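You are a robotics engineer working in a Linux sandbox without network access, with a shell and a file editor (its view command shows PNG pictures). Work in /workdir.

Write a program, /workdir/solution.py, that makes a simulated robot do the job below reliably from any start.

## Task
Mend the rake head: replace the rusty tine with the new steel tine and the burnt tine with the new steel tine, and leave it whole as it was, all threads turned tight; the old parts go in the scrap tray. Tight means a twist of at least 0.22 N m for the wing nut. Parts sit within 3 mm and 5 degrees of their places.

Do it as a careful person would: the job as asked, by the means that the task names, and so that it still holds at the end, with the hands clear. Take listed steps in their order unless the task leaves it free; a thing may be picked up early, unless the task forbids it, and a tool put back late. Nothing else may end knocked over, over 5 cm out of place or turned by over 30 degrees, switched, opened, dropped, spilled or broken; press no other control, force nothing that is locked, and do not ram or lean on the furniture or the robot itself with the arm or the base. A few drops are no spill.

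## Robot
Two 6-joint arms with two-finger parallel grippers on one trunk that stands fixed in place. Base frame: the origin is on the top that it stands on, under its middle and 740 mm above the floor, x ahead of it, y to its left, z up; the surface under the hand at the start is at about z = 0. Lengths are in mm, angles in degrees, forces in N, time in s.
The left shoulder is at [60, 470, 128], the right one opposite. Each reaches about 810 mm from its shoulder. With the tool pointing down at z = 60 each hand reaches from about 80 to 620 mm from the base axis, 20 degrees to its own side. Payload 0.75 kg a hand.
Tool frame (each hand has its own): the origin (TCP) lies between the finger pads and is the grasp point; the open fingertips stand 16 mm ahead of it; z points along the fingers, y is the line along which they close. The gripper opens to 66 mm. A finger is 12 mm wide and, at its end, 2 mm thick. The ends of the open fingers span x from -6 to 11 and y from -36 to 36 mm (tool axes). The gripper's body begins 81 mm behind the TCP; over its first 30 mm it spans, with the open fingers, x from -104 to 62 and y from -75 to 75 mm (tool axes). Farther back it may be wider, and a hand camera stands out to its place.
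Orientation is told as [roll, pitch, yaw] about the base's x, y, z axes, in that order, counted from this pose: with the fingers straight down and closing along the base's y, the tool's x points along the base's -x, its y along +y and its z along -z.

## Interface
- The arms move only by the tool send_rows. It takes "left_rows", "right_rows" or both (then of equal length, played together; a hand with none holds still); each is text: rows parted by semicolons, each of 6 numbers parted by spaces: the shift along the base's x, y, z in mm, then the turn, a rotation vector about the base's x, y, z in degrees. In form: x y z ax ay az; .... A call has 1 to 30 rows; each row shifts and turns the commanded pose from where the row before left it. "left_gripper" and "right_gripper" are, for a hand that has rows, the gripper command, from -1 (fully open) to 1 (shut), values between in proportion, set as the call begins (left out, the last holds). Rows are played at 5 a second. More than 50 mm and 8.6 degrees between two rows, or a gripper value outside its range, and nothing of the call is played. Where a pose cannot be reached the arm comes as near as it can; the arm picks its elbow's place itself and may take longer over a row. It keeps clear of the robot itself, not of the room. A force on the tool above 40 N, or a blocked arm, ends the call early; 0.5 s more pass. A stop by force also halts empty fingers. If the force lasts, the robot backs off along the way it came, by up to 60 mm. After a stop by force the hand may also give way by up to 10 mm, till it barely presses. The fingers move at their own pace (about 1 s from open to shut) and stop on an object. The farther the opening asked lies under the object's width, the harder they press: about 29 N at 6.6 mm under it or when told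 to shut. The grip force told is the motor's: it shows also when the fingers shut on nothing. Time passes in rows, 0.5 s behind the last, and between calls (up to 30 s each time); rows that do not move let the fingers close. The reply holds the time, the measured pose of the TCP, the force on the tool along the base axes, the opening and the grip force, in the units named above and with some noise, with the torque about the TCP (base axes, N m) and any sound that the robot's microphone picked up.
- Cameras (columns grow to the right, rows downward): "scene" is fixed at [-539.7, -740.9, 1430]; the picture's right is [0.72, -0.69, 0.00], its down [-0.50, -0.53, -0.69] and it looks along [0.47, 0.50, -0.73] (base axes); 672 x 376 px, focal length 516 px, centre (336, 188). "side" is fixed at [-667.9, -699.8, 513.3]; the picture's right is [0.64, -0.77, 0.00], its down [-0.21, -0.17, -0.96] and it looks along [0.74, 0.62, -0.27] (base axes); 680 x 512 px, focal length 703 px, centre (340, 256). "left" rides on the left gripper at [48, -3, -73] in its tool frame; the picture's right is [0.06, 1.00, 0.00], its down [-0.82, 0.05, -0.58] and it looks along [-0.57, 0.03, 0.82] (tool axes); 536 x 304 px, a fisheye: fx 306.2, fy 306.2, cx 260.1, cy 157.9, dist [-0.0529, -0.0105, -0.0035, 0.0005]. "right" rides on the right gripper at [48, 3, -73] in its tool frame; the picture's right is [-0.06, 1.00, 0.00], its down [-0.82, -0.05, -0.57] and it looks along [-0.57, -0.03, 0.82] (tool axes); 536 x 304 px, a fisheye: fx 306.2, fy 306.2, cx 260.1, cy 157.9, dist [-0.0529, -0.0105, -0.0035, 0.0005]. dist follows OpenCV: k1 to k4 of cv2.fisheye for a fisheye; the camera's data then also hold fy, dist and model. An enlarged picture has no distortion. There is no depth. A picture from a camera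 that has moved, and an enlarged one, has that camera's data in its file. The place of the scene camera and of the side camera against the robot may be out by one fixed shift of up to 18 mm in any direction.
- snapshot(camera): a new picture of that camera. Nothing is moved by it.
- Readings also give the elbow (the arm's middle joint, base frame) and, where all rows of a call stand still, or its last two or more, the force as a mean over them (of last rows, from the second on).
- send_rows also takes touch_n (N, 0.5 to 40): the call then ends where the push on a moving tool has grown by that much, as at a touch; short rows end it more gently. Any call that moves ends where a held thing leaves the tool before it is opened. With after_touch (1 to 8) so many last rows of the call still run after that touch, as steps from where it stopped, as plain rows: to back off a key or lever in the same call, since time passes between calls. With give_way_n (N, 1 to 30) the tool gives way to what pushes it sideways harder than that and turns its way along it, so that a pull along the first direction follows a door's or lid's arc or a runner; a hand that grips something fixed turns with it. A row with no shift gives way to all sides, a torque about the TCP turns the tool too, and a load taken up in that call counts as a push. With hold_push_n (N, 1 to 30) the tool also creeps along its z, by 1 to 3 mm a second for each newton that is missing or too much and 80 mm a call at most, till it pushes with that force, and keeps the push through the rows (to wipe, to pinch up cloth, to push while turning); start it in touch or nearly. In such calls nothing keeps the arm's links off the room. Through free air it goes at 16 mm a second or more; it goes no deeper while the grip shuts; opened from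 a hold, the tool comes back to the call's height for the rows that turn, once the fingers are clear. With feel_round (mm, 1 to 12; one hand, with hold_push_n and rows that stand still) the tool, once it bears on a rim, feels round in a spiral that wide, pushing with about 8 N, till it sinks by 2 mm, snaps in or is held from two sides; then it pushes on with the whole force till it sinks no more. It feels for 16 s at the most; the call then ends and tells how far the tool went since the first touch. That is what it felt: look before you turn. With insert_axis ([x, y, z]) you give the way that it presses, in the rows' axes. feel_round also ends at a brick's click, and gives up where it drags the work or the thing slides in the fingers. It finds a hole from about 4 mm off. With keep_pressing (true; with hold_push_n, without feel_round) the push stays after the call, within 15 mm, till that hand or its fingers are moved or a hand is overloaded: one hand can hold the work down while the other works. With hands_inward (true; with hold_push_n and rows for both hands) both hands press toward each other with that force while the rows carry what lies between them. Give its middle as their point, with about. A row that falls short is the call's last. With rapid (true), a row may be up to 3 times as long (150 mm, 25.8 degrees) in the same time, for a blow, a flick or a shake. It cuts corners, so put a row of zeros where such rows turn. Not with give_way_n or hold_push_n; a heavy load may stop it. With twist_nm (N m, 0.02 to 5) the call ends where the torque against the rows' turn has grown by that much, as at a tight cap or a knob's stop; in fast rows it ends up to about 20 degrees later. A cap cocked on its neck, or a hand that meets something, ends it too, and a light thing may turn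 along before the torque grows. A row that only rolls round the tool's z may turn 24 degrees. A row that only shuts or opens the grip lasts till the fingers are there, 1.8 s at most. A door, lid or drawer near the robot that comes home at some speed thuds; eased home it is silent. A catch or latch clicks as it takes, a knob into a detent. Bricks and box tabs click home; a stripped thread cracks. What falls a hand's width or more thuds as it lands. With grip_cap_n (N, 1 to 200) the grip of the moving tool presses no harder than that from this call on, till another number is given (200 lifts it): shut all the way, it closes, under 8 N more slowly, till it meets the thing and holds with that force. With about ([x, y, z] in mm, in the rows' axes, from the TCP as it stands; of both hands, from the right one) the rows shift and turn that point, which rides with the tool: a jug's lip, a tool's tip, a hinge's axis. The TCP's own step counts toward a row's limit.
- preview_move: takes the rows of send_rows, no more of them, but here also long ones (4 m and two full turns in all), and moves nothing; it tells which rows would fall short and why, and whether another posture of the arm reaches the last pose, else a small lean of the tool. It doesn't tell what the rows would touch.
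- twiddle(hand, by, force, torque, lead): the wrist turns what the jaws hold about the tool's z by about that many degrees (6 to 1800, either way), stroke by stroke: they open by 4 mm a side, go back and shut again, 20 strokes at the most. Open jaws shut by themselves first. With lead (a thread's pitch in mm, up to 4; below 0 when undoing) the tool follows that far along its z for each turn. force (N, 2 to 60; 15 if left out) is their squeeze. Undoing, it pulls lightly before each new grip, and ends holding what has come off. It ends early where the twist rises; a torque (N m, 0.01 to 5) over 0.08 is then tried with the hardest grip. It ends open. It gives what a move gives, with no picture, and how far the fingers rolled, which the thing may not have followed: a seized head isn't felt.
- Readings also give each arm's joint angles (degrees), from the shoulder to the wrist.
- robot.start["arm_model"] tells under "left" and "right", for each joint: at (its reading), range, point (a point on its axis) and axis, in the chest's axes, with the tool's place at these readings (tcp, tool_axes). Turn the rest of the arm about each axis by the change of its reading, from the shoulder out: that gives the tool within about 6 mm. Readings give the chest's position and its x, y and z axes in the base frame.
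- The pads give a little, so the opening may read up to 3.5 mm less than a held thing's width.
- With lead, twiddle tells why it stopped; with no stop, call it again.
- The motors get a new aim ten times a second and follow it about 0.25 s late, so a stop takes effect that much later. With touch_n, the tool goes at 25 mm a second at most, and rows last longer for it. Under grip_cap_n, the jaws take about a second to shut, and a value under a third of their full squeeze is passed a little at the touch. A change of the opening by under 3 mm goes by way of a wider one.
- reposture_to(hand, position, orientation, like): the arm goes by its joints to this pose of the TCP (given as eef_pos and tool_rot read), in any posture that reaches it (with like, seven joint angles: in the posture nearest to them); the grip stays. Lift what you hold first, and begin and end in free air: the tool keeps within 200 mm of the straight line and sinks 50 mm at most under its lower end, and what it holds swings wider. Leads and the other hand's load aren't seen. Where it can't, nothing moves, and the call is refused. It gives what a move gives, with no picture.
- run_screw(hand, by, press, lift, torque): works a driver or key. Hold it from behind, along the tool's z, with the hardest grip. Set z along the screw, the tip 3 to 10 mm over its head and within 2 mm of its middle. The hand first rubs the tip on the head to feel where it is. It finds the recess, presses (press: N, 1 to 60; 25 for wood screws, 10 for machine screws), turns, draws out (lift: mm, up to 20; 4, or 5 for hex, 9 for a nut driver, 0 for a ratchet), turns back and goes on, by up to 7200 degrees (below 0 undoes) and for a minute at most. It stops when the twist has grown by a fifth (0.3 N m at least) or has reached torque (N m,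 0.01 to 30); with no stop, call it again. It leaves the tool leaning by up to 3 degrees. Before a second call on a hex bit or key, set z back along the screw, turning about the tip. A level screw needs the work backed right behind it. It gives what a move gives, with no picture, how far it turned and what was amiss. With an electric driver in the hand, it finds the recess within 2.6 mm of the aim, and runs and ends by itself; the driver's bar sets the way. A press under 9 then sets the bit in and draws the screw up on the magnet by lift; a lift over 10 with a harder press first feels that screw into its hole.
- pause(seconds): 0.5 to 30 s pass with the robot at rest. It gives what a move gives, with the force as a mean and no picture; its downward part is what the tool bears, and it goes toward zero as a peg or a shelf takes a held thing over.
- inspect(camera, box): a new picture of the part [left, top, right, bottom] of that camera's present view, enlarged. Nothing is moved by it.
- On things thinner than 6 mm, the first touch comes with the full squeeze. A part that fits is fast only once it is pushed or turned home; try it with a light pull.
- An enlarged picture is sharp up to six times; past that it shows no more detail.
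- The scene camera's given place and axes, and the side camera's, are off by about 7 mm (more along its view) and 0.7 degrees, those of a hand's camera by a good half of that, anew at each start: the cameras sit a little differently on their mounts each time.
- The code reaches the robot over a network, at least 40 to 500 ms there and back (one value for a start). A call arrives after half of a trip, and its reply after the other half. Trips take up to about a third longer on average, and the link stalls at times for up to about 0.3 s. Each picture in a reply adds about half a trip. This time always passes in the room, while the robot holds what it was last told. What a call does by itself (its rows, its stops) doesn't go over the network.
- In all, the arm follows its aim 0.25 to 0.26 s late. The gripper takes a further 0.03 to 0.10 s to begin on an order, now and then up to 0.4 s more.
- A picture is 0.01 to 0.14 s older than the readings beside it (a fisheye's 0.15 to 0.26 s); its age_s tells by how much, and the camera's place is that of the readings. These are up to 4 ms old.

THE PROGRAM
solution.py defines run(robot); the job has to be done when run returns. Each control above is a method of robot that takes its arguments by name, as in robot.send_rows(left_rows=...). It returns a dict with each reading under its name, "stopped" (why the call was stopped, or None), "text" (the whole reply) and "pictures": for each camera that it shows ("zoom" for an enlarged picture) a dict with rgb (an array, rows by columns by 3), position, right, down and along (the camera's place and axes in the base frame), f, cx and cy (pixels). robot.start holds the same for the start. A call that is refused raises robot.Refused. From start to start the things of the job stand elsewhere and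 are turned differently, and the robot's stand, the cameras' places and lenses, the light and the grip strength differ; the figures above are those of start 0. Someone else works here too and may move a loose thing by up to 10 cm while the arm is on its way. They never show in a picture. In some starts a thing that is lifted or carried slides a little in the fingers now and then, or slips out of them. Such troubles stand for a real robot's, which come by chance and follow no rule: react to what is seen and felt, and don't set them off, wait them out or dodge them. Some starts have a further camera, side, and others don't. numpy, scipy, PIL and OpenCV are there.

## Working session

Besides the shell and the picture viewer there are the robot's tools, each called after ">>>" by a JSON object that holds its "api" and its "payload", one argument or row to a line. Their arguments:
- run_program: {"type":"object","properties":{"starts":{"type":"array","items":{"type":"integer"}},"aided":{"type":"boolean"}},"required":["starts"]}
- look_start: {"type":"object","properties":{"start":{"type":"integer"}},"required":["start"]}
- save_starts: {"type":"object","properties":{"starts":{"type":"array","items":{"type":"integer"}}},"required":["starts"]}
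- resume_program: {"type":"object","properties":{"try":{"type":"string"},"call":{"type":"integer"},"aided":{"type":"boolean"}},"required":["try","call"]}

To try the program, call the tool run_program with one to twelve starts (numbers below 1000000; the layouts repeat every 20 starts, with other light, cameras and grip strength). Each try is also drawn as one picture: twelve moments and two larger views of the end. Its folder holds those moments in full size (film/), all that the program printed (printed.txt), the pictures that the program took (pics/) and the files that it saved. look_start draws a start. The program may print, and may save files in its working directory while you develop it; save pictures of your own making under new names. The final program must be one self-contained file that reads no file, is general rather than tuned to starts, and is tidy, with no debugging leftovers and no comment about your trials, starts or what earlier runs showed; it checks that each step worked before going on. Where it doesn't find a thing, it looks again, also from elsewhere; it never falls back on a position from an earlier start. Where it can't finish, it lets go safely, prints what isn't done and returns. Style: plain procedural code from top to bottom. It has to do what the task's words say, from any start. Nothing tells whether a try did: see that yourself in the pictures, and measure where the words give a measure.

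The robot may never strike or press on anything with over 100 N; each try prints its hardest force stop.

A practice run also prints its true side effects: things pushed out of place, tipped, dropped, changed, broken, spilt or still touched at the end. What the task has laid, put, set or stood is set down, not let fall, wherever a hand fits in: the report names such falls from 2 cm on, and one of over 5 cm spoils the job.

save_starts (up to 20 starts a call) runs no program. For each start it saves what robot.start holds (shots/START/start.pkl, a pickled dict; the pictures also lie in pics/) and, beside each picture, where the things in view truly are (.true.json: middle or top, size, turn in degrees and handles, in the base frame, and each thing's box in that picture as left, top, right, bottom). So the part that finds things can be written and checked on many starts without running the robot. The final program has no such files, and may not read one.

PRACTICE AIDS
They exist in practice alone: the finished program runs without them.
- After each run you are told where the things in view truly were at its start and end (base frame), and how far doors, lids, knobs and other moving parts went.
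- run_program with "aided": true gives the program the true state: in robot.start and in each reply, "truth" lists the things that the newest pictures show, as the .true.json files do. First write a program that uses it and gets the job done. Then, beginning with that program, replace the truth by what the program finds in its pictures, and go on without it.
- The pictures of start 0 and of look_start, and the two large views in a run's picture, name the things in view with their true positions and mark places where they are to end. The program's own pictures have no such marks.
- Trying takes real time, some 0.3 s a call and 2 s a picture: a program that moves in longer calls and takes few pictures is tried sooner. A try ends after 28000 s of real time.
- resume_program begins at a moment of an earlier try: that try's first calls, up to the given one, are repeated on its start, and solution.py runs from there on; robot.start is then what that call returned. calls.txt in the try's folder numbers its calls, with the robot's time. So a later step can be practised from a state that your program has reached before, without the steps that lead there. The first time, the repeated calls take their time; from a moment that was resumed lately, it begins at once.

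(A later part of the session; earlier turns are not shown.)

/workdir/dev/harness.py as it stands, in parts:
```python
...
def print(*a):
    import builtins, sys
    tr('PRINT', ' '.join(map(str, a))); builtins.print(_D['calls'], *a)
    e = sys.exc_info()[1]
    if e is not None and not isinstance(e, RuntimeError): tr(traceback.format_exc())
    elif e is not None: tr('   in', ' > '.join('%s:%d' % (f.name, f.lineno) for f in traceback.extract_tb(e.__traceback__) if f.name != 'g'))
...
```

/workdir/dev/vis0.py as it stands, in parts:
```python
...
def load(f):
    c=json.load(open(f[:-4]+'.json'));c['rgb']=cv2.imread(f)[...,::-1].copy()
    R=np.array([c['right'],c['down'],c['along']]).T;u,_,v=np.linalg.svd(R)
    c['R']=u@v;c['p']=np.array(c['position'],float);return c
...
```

```bash
cd /workdir; cat > dev/t44.py <<'E'
import pickle,sys,numpy as np
np.set_printoptions(suppress=True,linewidth=200,precision=1)
L=pickle.load(open(f'/workdir/runs/{sys.argv[1]}/log.pkl','rb'));h=sys.argv[4]
for e in L:
    if int(sys.argv[2])<=e['n']<=int(sys.argv[3]):
        a=e['args'];r=e['r']
        rows=np.array([[float(x) for x in s.split()] for s in a[h+'_rows'].split(';')]) if h+'_rows' in a else np.zeros((0,6))
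        if h+'_eef_pos' not in r: print(e['n'],e['name']);continue
        print(e['n'],e['name'],len(rows),rows.sum(0),{k:v for k,v in a.items() if 'rows' not in k},'->',r[h+'_eef_pos'],r[h+'_tool_rot'],'F',r[h+'_force'],'J',r[h+'_joint angles'],r['stopped'], (e.get('follow') or {}).get(h,{}).get('lag',''))
E
python3 dev/t44.py 019_start140 640 662 left; awk '$1>=624 && $1<=652' runs/019_start140/trace.txt | cut -c1-210
```

```text
640 send_rows 4 [ 0.6  5.6  0.2  1.6 -0.2 -0.2] {} -> [287.2, 474.7, 131.9] [2.0, 2.1, -94.4] F [2.5, -0.6, -0.9] J [0.6, -23.4, 0.0, 132.0, -2.2, 69.3, -93.2] None [ 3.6  1.9 -3.3 -0.6  3.4  3.4]
641 send_rows 4 [ 1.3  1.4  0.1  0.4 -0.3 -1.8] {} -> [287.8, 475.4, 131.8] [2.1, 2.5, -96.0] F [2.1, -0.4, 1.1] J [0.6, -23.4, 0.0, 132.0, -2.5, 69.0, -94.7] None [ 3.5  1.9 -3.4 -0.7  3.3  3.1]
642 send_rows 4 [ 0.4  0.7  0.   0.2 -0.2  0.8] {} -> [287.8, 476.6, 131.8] [2.1, 2.8, -95.8] F [1.3, 0.8, 0.0] J [0.6, -23.4, 0.0, 132.0, -2.8, 69.0, -94.4] None [ 3.6  1.9 -3.4 -0.6  3.2  3.7]
643 send_rows 1 [ 1.6  5.9 -0.4  0.   0.2  1.5] {} -> [287.9, 481.2, 131.8] [2.1, 2.9, -94.9] F [-2.1, -0.3, 0.1] J [-0.4, -23.4, 0.0, 132.0, -2.9, 69.0, -94.4] None 
644 send_rows 1 [0. 0. 0. 0. 0. 0.] {'left_gripper': 1.0} -> [288.5, 482.4, 131.9] [2.3, 2.8, -94.5] F [-1.0, -1.5, -0.3] J [-0.8, -23.5, 0.0, 132.0, -2.9, 68.8, -94.4] None 
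645 send_rows 9 [-3.1  0.4 61.5  0.  -1.   0.6] {} -> [285.0, 483.2, 187.1] [2.6, 3.0, -94.0] F [0.5, 0.0, -4.7] J [-0.9, -26.9, 0.0, 123.8, -2.9, 80.2, -94.5] None [ 3.6  2.2 -4.5 -0.5  3.8  3.8]
646 send_rows 17 [ -78.7 -448.4   24.5   -2.8    0.6   -1.3] {} -> [211.7, 34.4, 214.2] [3.5, 1.0, -94.6] F [0.4, -2.3, 3.8] J [72.4, 20.5, 0.0, 64.6, -3.6, 94.5, -22.6] None [-0.9  3.9 -8.6  2.5  5.1 -1.2]
647 send_rows 8 [78.6  5.9 -9.9  0.4  1.5  2.5] {} -> [287.4, 42.0, 201.4] [2.0, 1.8, -92.2] F [-6.4, 10.9, -6.0] J [63.1, 26.9, 0.0, 56.9, -2.6, 96.8, -29.5] None [ -0.9   5.4 -12.    2.8   7.   -0.9]
648 snapshot
649 inspect
650 send_rows 2 [13.6 15.3 -9.2  0.4 -3.4  0.7] {} -> [291.3, 50.8, 185.4] [3.5, 3.0, -92.8] F [1.5, -11.1, 2.5] J [63.0, 25.2, 0.0, 62.9, -4.5, 92.8, -30.1] None 
651 send_rows 2 [0. 0. 0. 0. 0. 0.] {'left_gripper': 0.27575757575757576} -> [302.4, 55.0, 186.4] [4.8, 2.7, -91.7] F [4.9, -8.0, 1.7] J [62.0, 24.9, 0.0, 63.3, -5.6, 91.9, -30.1] None 
652 send_rows 2 [0. 0. 0. 0. 0. 0.] {'left_gripper': 1.0} -> [302.3, 55.0, 186.5] [4.8, 2.7, -91.8] F [3.8, -7.4, 1.8] J [62.0, 24.8, 0.0, 63.3, -5.5, 91.9, -30.1] None [-0.7  3.3 -9.6  2.4  5.9 -0.9]
653 send_rows 1 [-24.    5.6 -21.2   4.1   2.1  -2.2] {} -> [281.4, 60.9, 165.0] [2.7, 6.4, -93.9] F [5.3, -11.1, 2.4] J [64.0, 24.8, 0.0, 67.5, -5.6, 91.9, -30.1] None 
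654 send_rows 1 [0. 0. 0. 0. 0. 0.] {'left_gripper': np.float64(0.1515151515151515)} -> [280.5, 61.9, 165.2] [2.5, 6.7, -93.9] F [4.0, -9.9, 1.7] J [64.0, 24.8, 0.0, 67.6, -5.5, 92.3, -30.1] None 
655 send_rows 7 [-5.   9.9 15.7  3.   1.3  2.2] {} -> [274.5, 73.8, 183.8] [1.2, 9.4, -91.6] F [-2.0, 6.4, -3.9] J [64.0, 24.1, 0.0, 65.2, -5.5, 98.4, -28.2] None [-0.5  3.9 -9.9  2.3  5.9 -0.9]
656 send_rows 0 [0. 0. 0. 0. 0. 0.] {} -> [274.5, 73.7, 183.9] [1.2, 9.3, -91.6] F [-2.8, 6.4, -4.2] J [64.0, 24.1, 0.0, 65.2, -5.5, 98.4, -28.2] None 
657 send_rows 0 [0. 0. 0. 0. 0. 0.] {'right_gripper': np.float64(-0.803030303030303)} -> [274.5, 73.6, 184.1] [1.2, 9.3, -91.6] F [-2.8, 5.8, -4.3] J [64.0, 24.1, 0.0, 65.2, -5.5, 98.4, -28.2] None 
658 send_rows 1 [-21.7   9.5 -15.7   3.9   1.9  -1.9] {} -> [253.3, 79.3, 168.1] [-0.9, 13.1, -94.1] F [4.3, -8.7, 2.7] J [66.1, 24.2, 0.0, 68.6, -5.4, 99.2, -28.2] None 
659 send_rows 1 [0. 0. 0. 0. 0. 0.] {'left_gripper': -1.0, 'right_gripper': -1.0} -> [252.5, 80.7, 167.7] [-1.1, 13.4, -94.1] F [2.3, -4.4, -1.4] J [66.1, 24.2, 0.0, 68.8, -5.4, 99.5, -28.2] None 
660 send_rows 16 [-49.7 -28.6 106.2 -10.5 -12.6  87.6] {} -> [204.2, 53.4, 280.3] [4.3, 0.2, -5.4] F [-2.4, 12.0, -7.5] J [71.6, 22.8, 0.0, 48.1, -1.6, 113.1, 65.6] None [-0.3  1.6 -5.3  1.6 -0.2  0.1]
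661 snapshot
662 inspect
 624    = off [-0.13 -2.49  0.18 -0.08 -0.1  -0.12] F[-0.3  0.9 -4.8] Tz-0.03 w43.5
 624   rise_clear right
 624 ==== step 10 fit_tine left second new tine -60 clock 1158 real 2161
 624  travel right <260.0 -340.0 290.0 y-0.0 t0.0>
 625   = off [-0.27 -2.93  2.1   0.02 -0.44 -0.03] F[-1.7 -0.2 -4.8] Tz0.05 w43.5
 625  travel left <280.0 460.0 235.0 y-0.0 t0.0>
 626   = off [-0.5  10.47  5.74  0.35  0.7   1.46] F[ 5.1 -1.   3.4] Tz0.08 w43.9
 627  fit view627 True [ 5.15  1.76  0.88  0.14 -0.39 -1.05] stand 0.71 rake 0.91 block 1.00 left fingers 1.00
 627  spot view627 TINE FOUND 0.55 of 2 <281.4 481.5 127.0 y0.7 t4.4> shift [1.27 1.04 0.  ] [-2.51  3.65 -0.  ]
 627  draw_tine left second new tine 0
 627   travel left <281.5 478.7 177.5 y-89.1 t0.0> left_gripper=0.15
 628    = off [ 4.91  4.61 -5.32 -3.21 -0.62  1.75] F[ 1.5 -1.4  2.9] Tz0.08 w27.9
 629   fit view629 True [ 0.47 -0.03 -0.13 -0.22  0.08 -0.11] stand 0.83 rake 0.60 block 0.64 left fingers 1.00
 629    spot view629 TINE FOUND 0.51 of 1 <281.6 481.7 127.0 y0.7 t2.7> shift [0.14 0.71 0.  ] [ 2.47 -0.96  0.  ]
 629   settle l<281.7 478.9 150.5 y-89.1 t0.0> [ 2.8  0.  11. ] 1.20
 635    = off [ 0.04 -7.33  0.89 -2.38  0.37  0.67] F[-2.3  0.5 -3. ] Tz0.01 w27.9
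 636   fit view636 True [ 0.66  0.14  0.1   0.06 -0.15 -0.24] stand 0.99 rake 1.00 block 0.74 left fingers 0.89
 636    spot view636 TINE FOUND 0.48 of 1 <281.5 481.6 127.0 y0.7 t1.1> shift [-0.31  0.03 -0.  ] [-0.97 -2.42 -0.  ]
 636   move l<281.5 478.8 132.5 y-89.1 t0.0> speed=6 free=True
 637    = off [ 3.22 -2.16 -0.89 -0.62 -0.13 -0.32] F[0.6 0.2 4.2] Tz0.00 w27.9
 637   settle l<281.5 478.8 132.5 y-89.1 t0.0> [ 2.8  0.  11. ] 0.80
 642    = off [-0.41  0.42 -1.04  0.4  -0.06 -0.68] F[1.3 0.8 0. ] Tz-0.04 w27.9
 644   grip 0 <281.7 485.3 131.6 y-88.1 t0.6> F[-1.  -1.5 -0.3] Tz0.07 w9.9
 644   move l<281.7 485.3 186.6 y-88.1 t0.6> speed=7
 645    = off [-3.71 -0.07  0.33  0.05 -0.28  0.33] F[ 0.5  0.  -4.7] Tz-0.09 w9.9
 645  insert_tine left second new tine -60
 645   travel left <258.1 41.1 223.0 y-89.1 t0.0>
 646    = off [-38.75   5.51  -8.5    2.33  -0.51   0.24] F[ 0.4 -2.3  3.8] Tz-0.06 w9.9
 646   move l<302.1 41.8 222.0 y-89.1 t0.0> free=True
 647    = off [ -7.2   14.43 -20.     2.93   0.95   3.19] F[-6.4 10.9 -6. ] Tz0.11 w9.9
 648   fit view648 True [-2.29 -2.24 -1.28 -0.13  0.08 -0.58] stand 0.90 rake 0.77 strip 0.51
 649    spot view649 TINE FOUND 0.45 of 6 <293.4 52.7 203.1 y-86.3 t6.1> shift [ 4.56 -0.31  7.68] [-2.33  2.32 -0.  ]
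 649     held [-1.76 -0.31 -2.18] [2.33 2.32 0.  ] pitch 2.3
 649   spot view649 BEAM_HOLE FOUND 0.89 of 1 <313.5 44.4 107.4 y0.9 t0.0> shift [ 0.04 -0.01  0.  ] [0. 0. 0.]
 649   settle l<313.8 46.1 207.2 y-89.0 t3.3> [ 2.16 -4.24 94.66] 0.60
 650     TESTDROP second new tine <295.7 62.7 183.9 y-86.9 t3.9>
 651     SOUND heard thud
 652  PRINT trouble: a hand met something
 652     in attempt:2214 > fit_tine:2071 > insert_tine:2046 > settle:1011 > require:973
 652  regain_footing
```

```bash
cd /workdir; cat > dev/t45.py <<'E'
import pickle,sys,numpy as np
np.set_printoptions(suppress=True,linewidth=200,precision=1)
L=pickle.load(open(f'/workdir/runs/{sys.argv[1]}/log.pkl','rb'));h=sys.argv[2];last=None
for e in L:
    f=(e.get('follow') or {}).get(h)
    if e['r'].get('stopped') or 'reach' in e['r'].get('text','') or 'short' in e['r'].get('text',''): print(e['n'],'TEXT',[k for k in e['args'] if 'rows' in k],e['r']['text'][:260].replace('\n',' | '))
    if f and f['free']:
        big=np.abs(f['lag']-[0,0,.3,0,-1.3,.3]).max()>2.3
        if big!=last or (big and e['n']%12==0): print(e['n'],f['lag'],f['fric'][0],f['fric'][1])
        last=big
E
for s in 140 145 146 147; do for h in left right; do echo == $s $h; python3 dev/t45.py 019_start$s $h | cut -c1-330| head -30; done; done
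```

```text
== 140 left
1 [ 0.5 -1.   0.4 -0.1 -0.7  0.7] [ 0.1 -0.3  0.  -0.  -1.   0.4] [0.3 0.7 0.4 0.1 0.3 0.3]
252 [ 1.5  1.1  0.1 -0.9 -0.7  2.7] [ 0.5  0.8 -0.3 -0.5 -0.9  1.5] [0.2 0.4 0.3 0.2 0.1 0.3]
254 TEXT ['left_rows'] clock: 522.5 | left_eef_pos: [183.5, 341.3, 58.6] | left_tool_rot: [-1.1, -25.2, 16.6] | left_force: [-0.4, -2.5, 5.3] | left_wrist_torque: [0.21, 0.17, 0.04] | left_gripper_width: 53.7 | left_grasp_force: 0.1 | left_joint angles: [74.7, -26.9, 0.0, 154.6, -31.0, 55.8, 109.
254 [ 0.5  0.8 -0.3 -0.6 -0.9  1.6] [ 0.5  0.8 -0.3 -0.6 -0.9  1.6] [0.2 0.4 0.3 0.2 0.1 0.3]
275 TEXT ['left_rows'] clock: 551.0 | left_eef_pos: [192.4, 342.4, 32.1] | left_tool_rot: [-0.3, -25.5, 17.0] | left_force: [0.1, -2.3, 3.1] | left_wrist_torque: [0.11, 0.09, 0.08] | left_gripper_width: 53.7 | left_grasp_force: 0.1 | left_joint angles: [71.9, -19.9, 0.0, 156.5, -35.2, 48.3, 113.7
294 TEXT ['left_rows'] clock: 577.3 | left_eef_pos: [181.3, 339.4, 56.2] | left_tool_rot: [-0.5, -25.6, 16.5] | left_force: [-2.7, -3.0, 5.0] | left_wrist_torque: [0.14, 0.18, 0.29] | left_gripper_width: 53.4 | left_grasp_force: 0.1 | left_joint angles: [76.1, -25.5, 0.0, 154.4, -31.3, 56.2, 111.
313 TEXT ['left_rows'] clock: 603.1 | left_eef_pos: [186.8, 342.1, 54.1] | left_tool_rot: [0.7, -25.5, 15.7] | left_force: [-0.1, -2.8, 4.6] | left_wrist_torque: [0.21, 0.14, 0.05] | left_gripper_width: 53.7 | left_grasp_force: 0.1 | left_joint angles: [73.7, -24.8, 0.0, 154.3, -31.5, 55.4, 108.8
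328 [ 0.5  3.1 -6.2  1.4  4.5 -0.1] [ 0.7 -0.6 -1.5  0.3 -0.1  0.2] [0.3 0.4 0.3 0.4 0.1 0.3]
336 [ 0.6  3.  -6.   1.5  4.4 -0.4] [ 0.5  0.9 -3.3  1.3  2.1 -0.2] [0.2 0.4 0.4 0.2 0.2 0.2]
396 [ 0.2  1.2 -2.   3.1  1.1  0.2] [ 0.1  1.4 -3.1  2.1  2.4 -0. ] [0.3 0.6 0.6 0.2 0.2 0.1]
660 [-0.3  1.6 -5.3  1.6 -0.2  0.1] [ 1.   2.3 -4.1  0.8  4.1  1.9] [1.4 0.6 0.7 1.  0.1 0.5]
668 TEXT ['left_rows'] clock: 1250.5 | left_eef_pos: [266.1, 1.3, 115.6] | left_tool_rot: [3.6, 1.9, -76.4] | left_force: [2.5, -8.6, 1.5] | left_wrist_torque: [-0.14, 0.03, -0.08] | left_gripper_width: 27.9 | left_grasp_force: 0.0 | left_joint angles: [67.8, 34.2, 0.0, 61.2, -3.9, 86.0, -8.4] | le
676 TEXT ['left_rows'] clock: 1259.9 | left_eef_pos: [282.7, -4.3, 126.7] | left_tool_rot: [1.2, -0.3, -83.9] | left_force: [-2.4, 4.9, 0.9] | left_mean force: [-13.17, 18.8, 32.51] | left_wrist_torque: [-0.12, -0.05, -0.03] | left_gripper_width: 29.2 | left_grasp_force: 0.0 | left_joint angles: [6
684 TEXT ['left_rows'] clock: 1269.4 | left_eef_pos: [300.1, -3.4, 125.9] | left_tool_rot: [3.2, -0.4, -83.8] | left_force: [-0.1, 0.4, -1.6] | left_wrist_torque: [-0.05, -0.13, 0.03] | left_gripper_width: 28.2 | left_grasp_force: 0.3 | left_joint angles: [64.2, 36.3, 0.0, 55.4, -2.8, 86.8, -19.6
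684 [ 1.   2.8 -4.7  0.8  4.4  1.9] [ 1.   2.8 -4.7  0.8  4.4  1.9] [1.4 0.6 0.7 1.  0.1 0.5]
692 TEXT ['left_rows'] clock: 1279.0 | left_eef_pos: [291.8, -7.2, 138.0] | left_tool_rot: [3.2, -2.2, -85.4] | left_force: [-1.9, 4.5, -0.9] | left_mean force: [-3.83, 14.13, 38.46] | left_wrist_torque: [-0.04, -0.1, 0.03] | left_gripper_width: 28.2 | left_grasp_force: 0.1 | left_joint angles: [64
732 [ 4.   0.7  0.9 -1.6  0.7  5. ] [ 1.1  1.5 -1.5  1.9  1.3  1.8] [0.9 0.7 0.7 1.  0.1 0.4]
864 [ 1.4  3.1 -3.4  1.6  2.   1.2] [ 0.8  3.4 -3.1  2.   1.5  1.1] [0.7 0.5 0.6 0.8 0.1 0.4]
888 [ 0.1 -2.8  4.   3.9 -4.7  0.5] [ 0.  -1.2  3.2  3.2 -2.3  0.6] [0.6 0.9 0.7 0.5 0.3 0.2]
921 TEXT ['left_rows'] clock: 1687.8 | left_eef_pos: [190.6, 345.3, 34.0] | left_tool_rot: [-0.7, -27.2, 23.1] | left_force: [0.1, -2.2, 3.6] | left_wrist_torque: [0.09, 0.05, 0.08] | left_gripper_width: 54.1 | left_grasp_force: 0.0 | left_joint angles: [73.9, -18.7, 0.0, 155.7, -35.5, 51.6, 121.
938 TEXT ['left_rows'] clock: 1710.8 | left_eef_pos: [155.6, 375.4, 105.4] | left_tool_rot: [-2.1, -21.3, 9.7] | left_force: [1.8, 0.4, 3.2] | left_wrist_torque: [0.09, 0.11, -0.02] | left_gripper_width: 54.1 | left_grasp_force: 0.0 | left_joint angles: [76.9, -49.0, 0.0, 154.1, -22.1, 72.6, 92.4
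959 TEXT ['left_rows'] clock: 1740.3 | left_eef_pos: [187.9, 340.0, 45.9] | left_tool_rot: [-0.7, -25.8, 16.7] | left_force: [0.8, -4.8, 1.2] | left_wrist_torque: [0.18, 0.01, 0.12] | left_gripper_width: 53.7 | left_grasp_force: 0.0 | left_joint angles: [73.9, -23.1, 0.0, 155.3, -33.3, 52.4, 112.
976 TEXT ['left_rows'] clock: 1763.6 | left_eef_pos: [177.5, 346.3, 67.8] | left_tool_rot: [0.3, -24.7, 14.1] | left_force: [2.5, -0.5, 6.0] | left_wrist_torque: [0.25, 0.25, 0.02] | left_gripper_width: 53.4 | left_grasp_force: 0.0 | left_joint angles: [75.8, -30.1, 0.0, 154.2, -29.0, 59.6, 105.7
993 TEXT ['left_rows'] clock: 1786.5 | left_eef_pos: [182.7, 354.7, 70.1] | left_tool_rot: [1.9, -25.8, 14.1] | left_force: [3.3, -1.6, 5.8] | left_wrist_torque: [0.19, 0.21, 0.0] | left_gripper_width: 54.1 | left_grasp_force: 0.0 | left_joint angles: [74.3, -30.4, 0.0, 154.3, -29.8, 61.1, 104.6]
1012 TEXT ['left_rows'] clock: 1811.0 | left_eef_pos: [122.0, 460.5, 235.1] | left_tool_rot: [4.6, -18.8, -16.8] | left_force: [-0.1, -2.2, 0.0] | left_wrist_torque: [-0.09, -0.01, -0.07] | left_gripper_width: 66.0 | left_grasp_force: 0.0 | left_joint angles: [119.9, -69.6, 0.0, 132.8, -20.7, 124.
== 140 right
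3 [-0.  -1.   1.3  0.1 -1.2  0.4] [ 0.1 -0.3  0.9 -0.  -1.6  0.6] [0.2 0.7 0.5 0.1 0.2 0.2]
254 TEXT ['left_rows'] clock: 522.5 | left_eef_pos: [183.5, 341.3, 58.6] | left_tool_rot: [-1.1, -25.2, 16.6] | left_force: [-0.4, -2.5, 5.3] | left_wrist_torque: [0.21, 0.17, 0.04] | left_gripper_width: 53.7 | left_grasp_force: 0.1 | left_joint angles: [74.7, -26.9, 0.0, 154.6, -31.0, 55.8, 109.
275 TEXT ['left_rows'] clock: 551.0 | left_eef_pos: [192.4, 342.4, 32.1] | left_tool_rot: [-0.3, -25.5, 17.0] | left_force: [0.1, -2.3, 3.1] | left_wrist_torque: [0.11, 0.09, 0.08] | left_gripper_width: 53.7 | left_grasp_force: 0.1 | left_joint angles: [71.9, -19.9, 0.0, 156.5, -35.2, 48.3, 113.7
294 TEXT ['left_rows'] clock: 577.3 | left_eef_pos: [181.3, 339.4, 56.2] | left_tool_rot: [-0.5, -25.6, 16.5] | left_force: [-2.7, -3.0, 5.0] | left_wrist_torque: [0.14, 0.18, 0.29] | left_gripper_width: 53.4 | left_grasp_force: 0.1 | left_joint angles: [76.1, -25.5, 0.0, 154.4, -31.3, 56.2, 111.
313 TEXT ['left_rows'] clock: 603.1 | left_eef_pos: [186.8, 342.1, 54.1] | left_tool_rot: [0.7, -25.5, 15.7] | left_force: [-0.1, -2.8, 4.6] | left_wrist_torque: [0.21, 0.14, 0.05] | left_gripper_width: 53.7 | left_grasp_force: 0.1 | left_joint angles: [73.7, -24.8, 0.0, 154.3, -31.5, 55.4, 108.8
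538 [ 0.1  2.2 -2.3  0.2 -1.7  0.3] [ 0.   0.4 -0.3  0.  -1.5  0.2] [0.1 0.5 0.3 0.1 0.1 0.1]
546 [-0.2 -1.   0.8  0.  -1.9 -0.2] [-0.  -0.2  1.   0.  -2.   0.1] [0.1 0.6 0.3 0.1 0.1 0.1]
668 TEXT ['left_rows'] clock: 1250.5 | left_eef_pos: [266.1, 1.3, 115.6] | left_tool_rot: [3.6, 1.9, -76.4] | left_force: [2.5, -8.6, 1.5] | left_wrist_torque: [-0.14, 0.03, -0.08] | left_gripper_width: 27.9 | left_grasp_force: 0.0 | left_joint angles: [67.8, 34.2, 0.0, 61.2, -3.9, 86.0, -8.4] | le
676 TEXT ['left_rows'] clock: 1259.9 | left_eef_pos: [282.7, -4.3, 126.7] | left_tool_rot: [1.2, -0.3, -83.9] | left_force: [-2.4, 4.9, 0.9] | left_mean force: [-13.17, 18.8, 32.51] | left_wrist_torque: [-0.12, -0.05, -0.03] | left_gripper_width: 29.2 | left_grasp_force: 0.0 | left_joint angles: [6
684 TEXT ['left_rows'] clock: 1269.4 | left_eef_pos: [300.1, -3.4, 125.9] | left_tool_rot: [3.2, -0.4, -83.8] | left_force: [-0.1, 0.4, -1.6] | left_wrist_torque: [-0.05, -0.13, 0.03] | left_gripper_width: 28.2 | left_grasp_force: 0.3 | left_joint angles: [64.2, 36.3, 0.0, 55.4, -2.8, 86.8, -19.6
692 TEXT ['left_rows'] clock: 1279.0 | left_eef_pos: [291.8, -7.2, 138.0] | left_tool_rot: [3.2, -2.2, -85.4] | left_force: [-1.9, 4.5, -0.9] | left_mean force: [-3.83, 14.13, 38.46] | left_wrist_torque: [-0.04, -0.1, 0.03] | left_gripper_width: 28.2 | left_grasp_force: 0.1 | left_joint angles: [64
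921 TEXT ['left_rows'] clock: 1687.8 | left_eef_pos: [190.6, 345.3, 34.0] | left_tool_rot: [-0.7, -27.2, 23.1] | left_force: [0.1, -2.2, 3.6] | left_wrist_torque: [0.09, 0.05, 0.08] | left_gripper_width: 54.1 | left_grasp_force: 0.0 | left_joint angles: [73.9, -18.7, 0.0, 155.7, -35.5, 51.6, 121.
938 TEXT ['left_rows'] clock: 1710.8 | left_eef_pos: [155.6, 375.4, 105.4] | left_tool_rot: [-2.1, -21.3, 9.7] | left_force: [1.8, 0.4, 3.2] | left_wrist_torque: [0.09, 0.11, -0.02] | left_gripper_width: 54.1 | left_grasp_force: 0.0 | left_joint angles: [76.9, -49.0, 0.0, 154.1, -22.1, 72.6, 92.4
959 TEXT ['left_rows'] clock: 1740.3 | left_eef_pos: [187.9, 340.0, 45.9] | left_tool_rot: [-0.7, -25.8, 16.7] | left_force: [0.8, -4.8, 1.2] | left_wrist_torque: [0.18, 0.01, 0.12] | left_gripper_width: 53.7 | left_grasp_force: 0.0 | left_joint angles: [73.9, -23.1, 0.0, 155.3, -33.3, 52.4, 112.
976 TEXT ['left_rows'] clock: 1763.6 | left_eef_pos: [177.5, 346.3, 67.8] | left_tool_rot: [0.3, -24.7, 14.1] | left_force: [2.5, -0.5, 6.0] | left_wrist_torque: [0.25, 0.25, 0.02] | left_gripper_width: 53.4 | left_grasp_force: 0.0 | left_joint angles: [75.8, -30.1, 0.0, 154.2, -29.0, 59.6, 105.7
993 TEXT ['left_rows'] clock: 1786.5 | left_eef_pos: [182.7, 354.7, 70.1] | left_tool_rot: [1.9, -25.8, 14.1] | left_force: [3.3, -1.6, 5.8] | left_wrist_torque: [0.19, 0.21, 0.0] | left_gripper_width: 54.1 | left_grasp_force: 0.0 | left_joint angles: [74.3, -30.4, 0.0, 154.3, -29.8, 61.1, 104.6]
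1012 TEXT ['left_rows'] clock: 1811.0 | left_eef_pos: [122.0, 460.5, 235.1] | left_tool_rot: [4.6, -18.8, -16.8] | left_force: [-0.1, -2.2, 0.0] | left_wrist_torque: [-0.09, -0.01, -0.07] | left_gripper_width: 66.0 | left_grasp_force: 0.0 | left_joint angles: [119.9, -69.6, 0.0, 132.8, -20.7, 124.
== 145 left
1 [ 0.3 -1.1  0.8  0.  -0.8  0.2] [ 0.  -0.3  0.4 -0.  -1.1  0. ] [0.3 0.7 0.5 0.1 0.3 0.2]
578 [-0.7 -2.4  1.6  0.3 -1.7 -0. ] [-0.5 -1.6  1.2  0.2 -1.6 -0.4] [0.3 0.4 0.5 0.2 0.1 0.3]
580 [-0.6 -2.   1.4  0.4 -1.   0. ] [-0.5 -1.7  1.   0.2 -1.3 -0.3] [0.3 0.4 0.5 0.2 0.1 0.3]
618 [ 0.1 -2.6  3.6 -0.  -2.6 -0.2] [-0.4 -3.   3.6  0.1 -2.7 -0.4] [0.3 0.4 0.5 0.2 0.1 0.3]
621 [-0.7 -1.2  1.4  0.1 -1.2 -0.1] [-0.4 -1.1  1.2  0.2 -1.3 -0.1] [0.3 0.4 0.4 0.2 0.1 0.2]
== 145 right
3 [-0.1 -0.6  0.2 -0.3 -0.9  0.3] [-0.2 -0.9  0.6 -0.1 -1.2  0.1] [0.2 0.5 0.4 0.1 0.3 0.2]
345 [ 0.3 -2.4  0.8  0.1 -1.1 -0. ] [-0.1 -1.5  0.3  0.1 -0.8  0.1] [0.3 0.6 0.3 0.2 0.1 0.3]
347 [ 0.2 -1.9  0.3 -0.1 -0.8  0.3] [-0.1 -1.5  0.3  0.1 -0.8  0.1] [0.3 0.7 0.3 0.2 0.1 0.3]
350 [ 0.2 -2.3  0.5  0.4 -1.4 -0.2] [-0.1 -1.5  0.5  0.1 -1.2  0.1] [0.3 0.7 0.2 0.2 0.1 0.3]
352 [-0.3 -2.2  0.8  0.2 -1.2 -0.1] [-0.  -1.5  0.5  0.1 -1.2  0.1] [0.3 0.7 0.2 0.2 0.1 0.3]
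490 [-2.7 -0.7  1.7 -0.8 -1.3  1. ] [-1.2 -1.1  1.1 -0.2 -1.5  0.2] [0.7 0.4 0.3 0.2 0.1 0.5]
492 [-3.4 -1.4  1.8 -0.3 -1.   0.7] [-1.7 -1.1  1.2 -0.3 -1.3  0.2] [0.8 0.4 0.3 0.2 0.1 0.5]
507 [-0.5 -1.1  1.1 -0.2 -0.9  0.3] [-1.4 -0.9  1.4 -0.4 -1.   0.1] [0.7 0.3 0.3 0.2 0.1 0.5]
514 [-2.7 -0.2  1.4 -0.7 -1.2 -0.3] [-1.6 -0.7  0.9 -0.4 -1.2  0.1] [0.8 0.4 0.4 0.2 0.1 0.5]
516 [-4.  -0.3  1.2 -1.  -1.6 -0.1] [-2.1 -0.6  1.1 -0.5 -1.4  0.2] [0.9 0.4 0.3 0.3 0.1 0.5]
540 [-1.4 -0.9  1.2 -0.2 -1.2 -0.3] [-2.  -0.5  1.3 -0.6 -1.2 -0.4] [0.9 0.4 0.3 0.2 0.1 0.4]
592 [-0.  -2.   2.9 -0.1 -2.5 -0.2] [-1.5 -2.   2.  -0.5 -2.  -0.2] [1.1 0.3 0.3 0.2 0.1 0.4]
598 [ 0.1 -1.7  2.2  0.1 -2.1  0.4] [-1.  -2.1  2.2 -0.3 -2.2  0. ] [1.  0.4 0.4 0.2 0.1 0.3]
624 [-0.6 -2.8  2.4  0.1 -1.6  0.4] [-0.3 -1.9  1.5 -0.1 -1.4  0.1] [0.7 0.5 0.3 0.2 0.2 0.3]
631 [-0.3 -1.4  2.   0.1 -1.7  0.2] [-0.1 -2.1  1.8  0.  -1.8  0.3] [0.6 0.5 0.3 0.2 0.1 0.3]
784 [-0.5 -2.4  2.1  0.2 -1.8  0.9] [-0.1 -1.9  1.5 -0.1 -1.7  0.5] [0.4 0.5 0.4 0.2 0.2 0.4]
785 [-0.4 -2.3  2.   0.2 -1.5  0.8] [-0.1 -1.9  1.5 -0.1 -1.7  0.5] [0.4 0.5 0.4 0.2 0.2 0.4]
787 [-0.5 -2.3  2.   0.  -1.7 -0. ] [-0.1 -1.9  1.5 -0.1 -1.6  0.4] [0.4 0.5 0.4 0.2 0.2 0.4]
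809 [ 0.3  0.4  0.9 -0.2 -2.2  1.2] [-0.1 -0.2  0.8 -0.1 -2.   0.6] [0.4 0.5 0.4 0.2 0.2 0.4]
== 146 left
1 [-0.5 -0.7  0.7  0.2 -0.9 -0.2] [-0.1 -0.1  0.3  0.  -1.2  0.1] [0.3 0.7 0.5 0.1 0.3 0.3]
684 TEXT ['left_rows'] clock: 1993.5 | left_eef_pos: [289.1, 180.5, 148.5] | left_tool_rot: [0.4, -20.0, -15.7] | left_force: [3.4, -4.9, -3.1] | left_wrist_torque: [-0.22, -0.14, 0.17] | left_gripper_width: 54.3 | left_grasp_force: 0.6 | left_joint angles: [59.1, -5.0, 0.0, 113.6, -16.5, 57.9, 5
692 TEXT ['left_rows'] clock: 2004.0 | left_eef_pos: [326.0, 105.2, 108.8] | left_tool_rot: [-0.6, -31.2, -18.3] | left_force: [1.6, -3.7, -0.9] | left_mean force: [5.8, 16.39, 25.64] | left_wrist_torque: [0.02, 0.04, 0.04] | left_gripper_width: 55.2 | left_grasp_force: 0.1 | left_joint angles: [63
700 TEXT ['left_rows'] clock: 2013.7 | left_eef_pos: [323.9, 100.7, 110.1] | left_tool_rot: [-0.5, -31.7, -18.9] | left_force: [-1.1, 1.9, -1.2] | left_mean force: [4.31, 14.37, 37.23] | left_wrist_torque: [-0.11, 0.07, 0.12] | left_gripper_width: 54.0 | left_grasp_force: 0.5 | left_joint angles: [
708 TEXT ['left_rows'] clock: 2023.8 | left_eef_pos: [323.8, 95.6, 109.9] | left_tool_rot: [-1.3, -32.2, -19.1] | left_force: [0.1, 0.2, -0.3] | left_mean force: [6.94, 9.71, 35.19] | left_wrist_torque: [-0.18, 0.19, 0.16] | left_gripper_width: 53.7 | left_grasp_force: 1.1 | left_joint angles: [63.
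== 146 right
3 [ 0.1 -0.2 -0.2 -0.1 -0.5 -0.1] [-0.1 -0.7  0.2  0.  -0.8 -0.2] [0.2 0.6 0.4 0.1 0.3 0.2]
684 TEXT ['left_rows'] clock: 1993.5 | left_eef_pos: [289.1, 180.5, 148.5] | left_tool_rot: [0.4, -20.0, -15.7] | left_force: [3.4, -4.9, -3.1] | left_wrist_torque: [-0.22, -0.14, 0.17] | left_gripper_width: 54.3 | left_grasp_force: 0.6 | left_joint angles: [59.1, -5.0, 0.0, 113.6, -16.5, 57.9, 5
692 TEXT ['left_rows'] clock: 2004.0 | left_eef_pos: [326.0, 105.2, 108.8] | left_tool_rot: [-0.6, -31.2, -18.3] | left_force: [1.6, -3.7, -0.9] | left_mean force: [5.8, 16.39, 25.64] | left_wrist_torque: [0.02, 0.04, 0.04] | left_gripper_width: 55.2 | left_grasp_force: 0.1 | left_joint angles: [63
700 TEXT ['left_rows'] clock: 2013.7 | left_eef_pos: [323.9, 100.7, 110.1] | left_tool_rot: [-0.5, -31.7, -18.9] | left_force: [-1.1, 1.9, -1.2] | left_mean force: [4.31, 14.37, 37.23] | left_wrist_torque: [-0.11, 0.07, 0.12] | left_gripper_width: 54.0 | left_grasp_force: 0.5 | left_joint angles: [
708 TEXT ['left_rows'] clock: 2023.8 | left_eef_pos: [323.8, 95.6, 109.9] | left_tool_rot: [-1.3, -32.2, -19.1] | left_force: [0.1, 0.2, -0.3] | left_mean force: [6.94, 9.71, 35.19] | left_wrist_torque: [-0.18, 0.19, 0.16] | left_gripper_width: 53.7 | left_grasp_force: 1.1 | left_joint angles: [63.
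== 147 left
1 [ 0.5 -0.9  0.2 -0.  -0.4  0.8] [ 0.1 -0.1 -0.2 -0.1 -0.7  0.5] [0.3 0.7 0.4 0.1 0.3 0.3]
771 TEXT ['left_rows'] clock: 2032.5 | left_eef_pos: [117.8, 297.0, 29.8] | left_tool_rot: [-2.0, -44.8, 15.7] | left_force: [-0.8, -1.0, 2.7] | left_wrist_torque: [0.1, 0.0, -0.01] | left_gripper_width: 53.9 | left_grasp_force: 0.0 | left_joint angles: [111.2, 0.6, 0.0, 147.9, -39.5, 66.5, 153.8
== 147 right
3 [-0.  -0.5 -0.2 -0.3 -0.9  0.3] [-0.1 -0.9  0.2 -0.1 -0.7  0.1] [0.2 0.5 0.4 0.1 0.2 0.2]
71 [ 0.1 -2.3 -0.2  0.  -0.5 -0.4] [ 0.  -1.5 -0.1 -0.  -0.5  0.1] [0.2 0.7 0.1 0.1 0.1 0.3]
72 [ 0.1 -2.  -0.3  0.1 -0.1 -0.1] [ 0.  -1.4 -0.2 -0.  -0.3  0.1] [0.2 0.7 0.1 0.1 0.1 0.3]
329 [ 0.1 -0.  -2.1  0.6  0.3 -0.2] [-0.1 -1.2 -1.   0.2  0.2  0. ] [0.2 0.7 0.2 0.1 0.1 0.2]
331 [-0.  -1.4 -0.1  0.7 -0.3 -0.4] [-0.1 -1.  -0.7  0.4 -0.  -0.1] [0.2 0.7 0.3 0.1 0.1 0.2]
335 [-0.1 -0.6 -0.1  0.   1.  -0.2] [-0.1 -0.8 -0.5  0.4  0.  -0.4] [0.2 0.6 0.3 0.1 0.1 0.2]
336 [-0.1 -0.5  0.  -0.1  0.5 -0.5] [-0.1 -0.5 -0.3  0.3  0.1 -0.4] [0.2 0.6 0.3 0.2 0.1 0.2]
578 [ 0.4  0.3 -2.2 -0.   0.5  0.6] [ 0.2 -0.3 -0.8 -0.1  0.2  0.3] [0.3 0.6 0.3 0.2 0.1 0.2]
582 [-0.2 -0.7  0.3 -0.  -0.6 -0.2] [ 0.2 -0.3 -0.2 -0.1 -0.2  0.2] [0.3 0.6 0.3 0.2 0.1 0.2]
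771 TEXT ['left_rows'] clock: 2032.5 | left_eef_pos: [117.8, 297.0, 29.8] | left_tool_rot: [-2.0, -44.8, 15.7] | left_force: [-0.8, -1.0, 2.7] | left_wrist_torque: [0.1, 0.0, -0.01] | left_gripper_width: 53.9 | left_grasp_force: 0.0 | left_joint angles: [111.2, 0.6, 0.0, 147.9, -39.5, 66.5, 153.8
```

```bash
cd /workdir; python3 - <<'E'
import pickle
for s,ns in ((140,(254,275,938,1012,668)),(147,(771,))):
    L=pickle.load(open(f'/workdir/runs/019_start{s}/log.pkl','rb'))
    for e in L:
        if e['n'] in ns: print(e['n'],[l for l in e['r']['text'].split('\n') if not l.startswith(('left_','right_','chest','clock'))])
E
python3 dev/t44.py 019_start140 246 258 left | cut -c1-260; python3 dev/t44.py 019_start140 310 330 left | cut -c1-260; awk '$1>=235 && $1<=256' runs/019_start140/trace.txt | cut -c1-210
```

```text
254 ["left hand out of reach, approached as far as the arm can: row 2 (row 2: the arm would meet the robot's body; short by 5.0 mm and 1.0 degrees)", "left joints allow a turn about the tool's z of: [120.0, -60.0]"]
275 ["left hand out of reach, approached as far as the arm can: row 3 (row 3: the arm would meet the robot's body; short by 5.0 mm and 0.0 degrees)", "left joints allow a turn about the tool's z of: [0.0, -10.0]"]
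668 ["left joints allow a turn about the tool's z of: [160.0, -180.0]", 'stops so far: 1, the hardest at 40 N', 'stopped in row 13 (left hand): the force on the tool passed its limit at 40 N (the readings are from after the stop); the commanded pose is now the measured one']
938 ["left hand out of reach, approached as far as the arm can: row 5 (row 5: the arm would meet the robot's body; short by 30.0 mm and 4.0 degrees)", "left joints allow a turn about the tool's z of: [90.0, 0.0]", 'stops so far: 4, the hardest at 57 N']
1012 ['left hand out of reach, approached as far as the arm can: row 1 (row 1: joint 5 at its end (1 is at the shoulder); short by 6.0 mm and 2.0 degrees)', "left joints allow a turn about the tool's z of: [270.0, -90.0]", 'stops so far: 4, the hardest at 57 N']
771 ["left hand out of reach, approached as far as the arm can: row 2 (row 2: the arm would meet the robot's body; short by 4.0 mm and 0.0 degrees)", "left joints allow a turn about the tool's z of: [0.0, 0.0]"]
246 inspect
247 inspect
248 inspect
249 inspect
250 send_rows 1 [ 0.4 -1.   1.5 -0.2 -0.1 -0. ] {} -> [203.6, 253.3, 294.8] [-1.4, -3.6, -6.1] F [-1.2, 4.1, -4.6] J [57.9, -19.7, 0.0, 97.4, -1.9, 98.9, 51.4] None 
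251 send_rows 1 [0. 0. 0. 0. 0. 0.] {'left_gripper': -0.6363636363636365, 'right_gripper': -0.6363636363636365} -> [202.9, 252.5, 295.0] [-1.6, -3.4, -6.5] F [-2.8, 3.9, -5.0] J [57.9, -19.7, 0.0, 97.4, -1.6, 98.9, 51.1] None 
252 send_rows 10 [ -23.4   88.3 -237.3    3.1  -21.5   21.8] {'left_gripper': -0.6363636363636365} -> [181.5, 343.6, 63.3] [-0.6, -25.1, 15.4] F [1.5, -1.8, 2.2] J [75.0, -28.4, 0.0, 154.4, -30.2, 57.5, 107.5] None [ 1.5  1.1  0.1 -0.9 -0.7  2.7]
253 snapshot
254 send_rows 4 [  6.8  -1.1 -17.3  -0.   -0.2   4.2] {} -> [183.5, 341.3, 58.6] [-1.1, -25.2, 16.6] F [-0.4, -2.5, 5.3] J [74.7, -26.9, 0.0, 154.6, -31.0, 55.8, 109.5] None [ 0.5  0.8 -0.3 -0.6 -0.9  1.6]
255 send_rows 1 [0. 0. 0. 0. 0. 0.] {} -> [183.5, 341.4, 58.5] [-1.1, -25.2, 16.6] F [-1.1, -2.8, 5.2] J [74.7, -26.9, 0.0, 154.7, -31.0, 55.8, 109.5] None 
256 send_rows 1 [0. 0. 0. 0. 0. 0.] {'left_gripper': np.float64(-1.0)} -> [184.9, 337.5, 59.0] [-2.2, -25.4, 17.2] F [2.1, -6.2, 7.3] J [74.7, -26.6, 0.0, 154.4, -31.5, 55.1, 110.4] None 
257 send_rows 7 [ 1.7 -2.4 37.8 -0.8 -0.5  0.4] {} -> [182.6, 345.9, 89.3] [-0.8, -25.7, 17.5] F [0.1, -0.5, -4.5] J [75.0, -32.4, 0.0, 151.1, -28.6, 64.7, 105.5] None [ 0.1  0.5 -1.7 -0.2 -1.   0.2]
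258 send_rows 4 [-1.1  5.9 12.4  0.6  0.   0.7] {} -> [182.2, 350.2, 101.7] [0.0, -25.8, 17.7] F [-2.6, 1.0, -4.0] J [74.8, -34.4, 0.0, 149.5, -27.8, 68.5, 103.7] None [ 0.3  0.1 -1.4 -0.2 -0.9  0.5]
310 send_rows 1 [0. 0. 0. 0. 0. 0.] {'left_gripper': -0.6363636363636365, 'right_gripper': -0.6363636363636365} -> [178.0, 395.6, 218.7] [7.9, -27.9, 11.7] F [-2.1, -1.7, 1.5] J [74.7, -46.2, 0.0, 133.4, -28.4, 98.7, 85.5] None 
311 send_rows 7 [   2.5  -53.6 -162.8   -6.5    0.8    0.1] {'left_gripper': -0.6363636363636365} -> [184.7, 339.7, 58.2] [1.1, -25.5, 14.9] F [-0.8, -0.7, 2.8] J [74.7, -25.1, 0.0, 153.5, -30.9, 56.7, 108.2] None [ 1.4 -0.6 -0.2 -0.7 -1.2  1.6]
312 snapshot
313 send_rows 4 [  5.3   3.4 -12.3  -1.1  -0.2   1.6] {} -> [186.8, 342.1, 54.1] [0.7, -25.5, 15.7] F [-0.1, -2.8, 4.6] J [73.7, -24.8, 0.0, 154.3, -31.5, 55.4, 108.8] None [ 0.5 -0.9 -0.5 -0.5 -1.1  0.5]
314 send_rows 1 [0. 0. 0. 0. 0. 0.] {} -> [186.8, 342.2, 54.1] [0.7, -25.5, 15.7] F [-1.0, -2.8, 4.3] J [73.7, -24.8, 0.0, 154.3, -31.5, 55.3, 108.8] None 
315 send_rows 1 [0. 0. 0. 0. 0. 0.] {'left_gripper': np.float64(-1.0)} -> [188.3, 338.9, 54.9] [-0.3, -25.7, 16.3] F [1.2, -6.1, 2.7] J [73.7, -24.6, 0.0, 154.0, -31.9, 54.8, 109.6] None 
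316 send_rows 7 [ 1.6 -1.2 38.8 -0.8 -0.6  0.4] {} -> [186.0, 348.9, 86.4] [0.9, -25.8, 16.8] F [0.5, -0.2, -5.1] J [73.7, -31.3, 0.0, 151.1, -28.8, 64.5, 104.3] None [ 0.6 -0.5 -2.  -0.5 -1.4 -0.2]
317 send_rows 4 [-1.8  6.7 13.1  0.4  0.1  0.5] {} -> [184.8, 356.0, 99.6] [1.3, -26.2, 17.3] F [-0.2, 0.5, -5.2] J [73.8, -34.3, 0.0, 150.1, -28.2, 68.7, 102.8] None [ 0.5 -0.3 -2.2 -0.1 -1.6 -0.7]
318 send_rows 4 [-1.4  8.1 12.9  0.4 -0.1  0.9] {} -> [182.3, 362.5, 112.8] [1.9, -26.3, 17.9] F [0.4, 0.1, -4.3] J [74.0, -36.8, 0.0, 148.7, -27.4, 73.1, 101.7] None [ 0.2 -0.5 -2.  -0.3 -1.9 -0.8]
319 send_rows 4 [-1.6  7.9 13.3  0.6 -0.   1.1] {} -> [180.5, 369.0, 124.8] [1.9, -26.6, 18.3] F [-0.3, 0.9, -4.9] J [74.4, -39.4, 0.0, 147.7, -27.2, 76.7, 100.7] None [-0.2 -0.1 -2.5 -0.1 -1.2 -0.8]
320 send_rows 4 [-1.8  7.8 11.7  0.1 -0.1  0.8] {} -> [179.3, 376.7, 137.8] [2.1, -26.9, 19.2] F [-1.5, -0.4, -5.0] J [74.4, -41.8, 0.0, 146.4, -27.1, 80.7, 99.7] None [-0.1 -0.1 -2.2  0.  -1.7 -0.8]
321 send_rows 4 [-1.8  8.2 12.7  0.2 -0.1  0.9] {} -> [177.7, 385.4, 150.4] [2.7, -27.1, 20.3] F [0.1, 0.8, -4.7] J [73.9, -43.7, 0.0, 144.8, -26.8, 84.7, 98.7] None [ 0.2 -0.2 -2.2  0.  -1.9 -0.8]
322 send_rows 4 [-2.   8.8 12.4  0.6 -0.   1.1] {} -> [175.1, 394.1, 163.5] [3.2, -27.2, 20.8] F [1.1, 1.2, -4.3] J [74.1, -45.8, 0.0, 143.3, -26.7, 88.8, 97.7] None [ 0.2  0.2 -2.2 -0.1 -2.1 -0.4]
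323 send_rows 4 [-1.1  9.9 13.6  0.6 -0.4  0.8] {} -> [172.8, 403.0, 175.7] [3.6, -27.5, 21.2] F [-1.5, -0.7, -4.2] J [74.3, -48.0, 0.0, 141.9, -26.9, 92.6, 96.6] None [-0.   0.3 -2.4 -0.3 -1.9 -0.5]
324 send_rows 4 [-2.2 10.1 11.9  0.4 -0.1  0.8] {} -> [171.5, 412.9, 188.0] [4.2, -27.9, 21.7] F [-2.0, 0.0, -3.8] J [73.8, -49.8, 0.0, 140.4, -27.3, 96.2, 95.2] None [ 0.3  0.3 -2.4 -0.2 -1.9 -0.1]
325 send_rows 4 [-1.4  8.5 10.4  1.6  0.1  0.6] {} -> [170.3, 421.9, 197.6] [5.5, -28.3, 21.9] F [1.1, 1.8, -4.9] J [73.6, -50.8, 0.0, 139.1, -27.8, 99.5, 94.0] None [ 0.8  0.6 -2.7 -0.2 -1.5 -0.1]
326 send_rows 0 [0. 0. 0. 0. 0. 0.] {} -> [170.4, 421.7, 198.0] [5.4, -28.3, 21.9] F [-1.2, 1.6, -4.5] J [73.6, -50.8, 0.0, 139.0, -27.9, 99.6, 94.0] None 
327 send_rows 0 [0. 0. 0. 0. 0. 0.] {'right_gripper': np.float64(-1.0)} -> [170.5, 421.7, 198.4] [5.3, -28.3, 21.9] F [0.9, 0.5, -3.7] J [73.6, -50.8, 0.0, 138.9, -27.9, 99.6, 94.0] None 
328 send_rows 21 [ 143.1 -157.4  -12.6   17.9   31.4 -114.3] {'left_gripper': -0.39393939393939403} -> [311.7, 265.1, 182.2] [7.4, -1.0, -96.6] F [-5.2, 3.4, -1.9] J [41.2, -10.1, 0.0, 110.4, -3.5, 73.1, -54.5] None [ 0.5  3.1 -6.2  1.4  4.5 -0.1]
329 snapshot
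330 send_rows 0 [0. 0. 0. 0. 0. 0.] {'right_gripper': -0.39393939393939403} -> [312.6, 264.6, 182.9] [7.5, -1.1, -96.5] F [-4.1, 1.8, -0.7] J [41.2, -10.0, 0.0, 110.2, -3.5, 73.1, -54.5] None 
 235     TESTDROP ('nut', 160) <271.5 260.3 195.6 y23.4 t1.3>
 236     SOUND heard thud
 237  PRINT trouble: the left hand was stopped on its way
 237     in attempt:2214 > take_nut_off:1524 > park_nut:1493 > travel:1086 > require:973
 237  regain_footing
 239   grip 28.00 <272.1 260.8 195.9 y23.2 t1.7> F[ 3.6 -4.5  0.8] Tz-0.02 w27.9
 239   rise_clear left
 241   grip 66.00 <258.3 -346.6 287.8 y0.4 t0.2> F[-0.3  0.3 -0.6] Tz-0.02 w66.0
 241   rise_clear right
 241  find_again [nut,160] [[ 4.9  -0.04  0.03]
 243   grip 66 <271.6 261.6 195.7 y23.3 t1.5> F[-0.8 -0.5 -2.3] Tz-0.08 w66.0
 243   grip 66 <258.3 -346.3 288.2 y0.3 t0.1> F[-1.3 -0.5 -2.9] Tz0.03 w66.0
 243   travel left <200.0 260.0 290.0 y-0.0 t0.0>
 244    = off [ 1.55  0.56  0.04 -0.09 -0.28  0.78] F[ 1.4  1.5 -4.6] Tz0.07 w66.0
 245   fit view245 True [ 0.72 -1.63  1.74 -0.04  0.08 -1.08] stand 0.96 rake 0.93 strip 0.91 block 0.97 left fingers 0.76
 246   spot view246 NUT NONE 0.30 of 30 <323.8 335.2 104.4 y-85.1 t76.8> shift [ 5.16 -4.3   3.42] [-8.24 11.21 -0.5 ]
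 247   spot view247 NUT FOUND 0.65 of 3 <210.8 365.4 12.7 y-157.3 t67.7> shift [-0.51 -3.88  0.42] [ -8.83  -8.68 -16.57]
 248   spot view248 NUT FOUND 0.62 of 31 <210.9 365.3 13.1 y-157.5 t69.8> shift [-0.36  0.03 -0.19] [-0.12 -2.16  0.67]
 249   spot view249 NUT NONE 0.47 of 31 <268.0 -160.9 16.7 y-82.0 t50.6> shift [-0.33  0.24  1.05] [ 0.73  1.29 -0.04]
 249  pick_up_nut [left,right] [nut,160]
 251   grip 54 <200.7 257.9 296.1 y-1.1 t0.9> F[-2.8  3.9 -5. ] Tz0.08 w54.1
 251   grip 54 <259.6 -346.7 291.1 y0.0 t0.7> F[ 2.2 -0.2  0.9] Tz0.08 w54.1
 251   travel left <178.9 353.0 62.4 y22.5 t25.0> left_gripper=-0.64
 252    = off [ 0.87  1.12  0.21 -0.08  0.77  0.21] F[ 1.5 -1.8  2.2] Tz0.04 w54.1
 253   fit view253 True [-0.14  0.4   0.16  0.06  0.01  0.2 ] stand 1.00 block 0.56 left fingers 0.96
 253    spot view253 NUT FOUND 0.52 of 1 <209.9 363.6 11.4 y-153.3 t77.3> shift [0.86 1.47 2.01] [-2.56 -8.3  -5.45]
 253   settle l<184.9 352.0 46.5 y26.7 t25.0> tolerance=1.50
 254  PRINT trouble: a hand met something
 254     in attempt:2214 > take_nut_off:1523 > pick_up_nut:1508 > reach_round_nut:1395 > settle:1011 > require:973
 254  regain_footing
 256   grip 66.00 <183.6 348.6 58.5 y24.1 t24.7> F[ 2.1 -6.2  7.3] Tz0.35 w64.6
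 256   move l<183.6 348.6 93.5 y24.1 t24.7> speed=7
```

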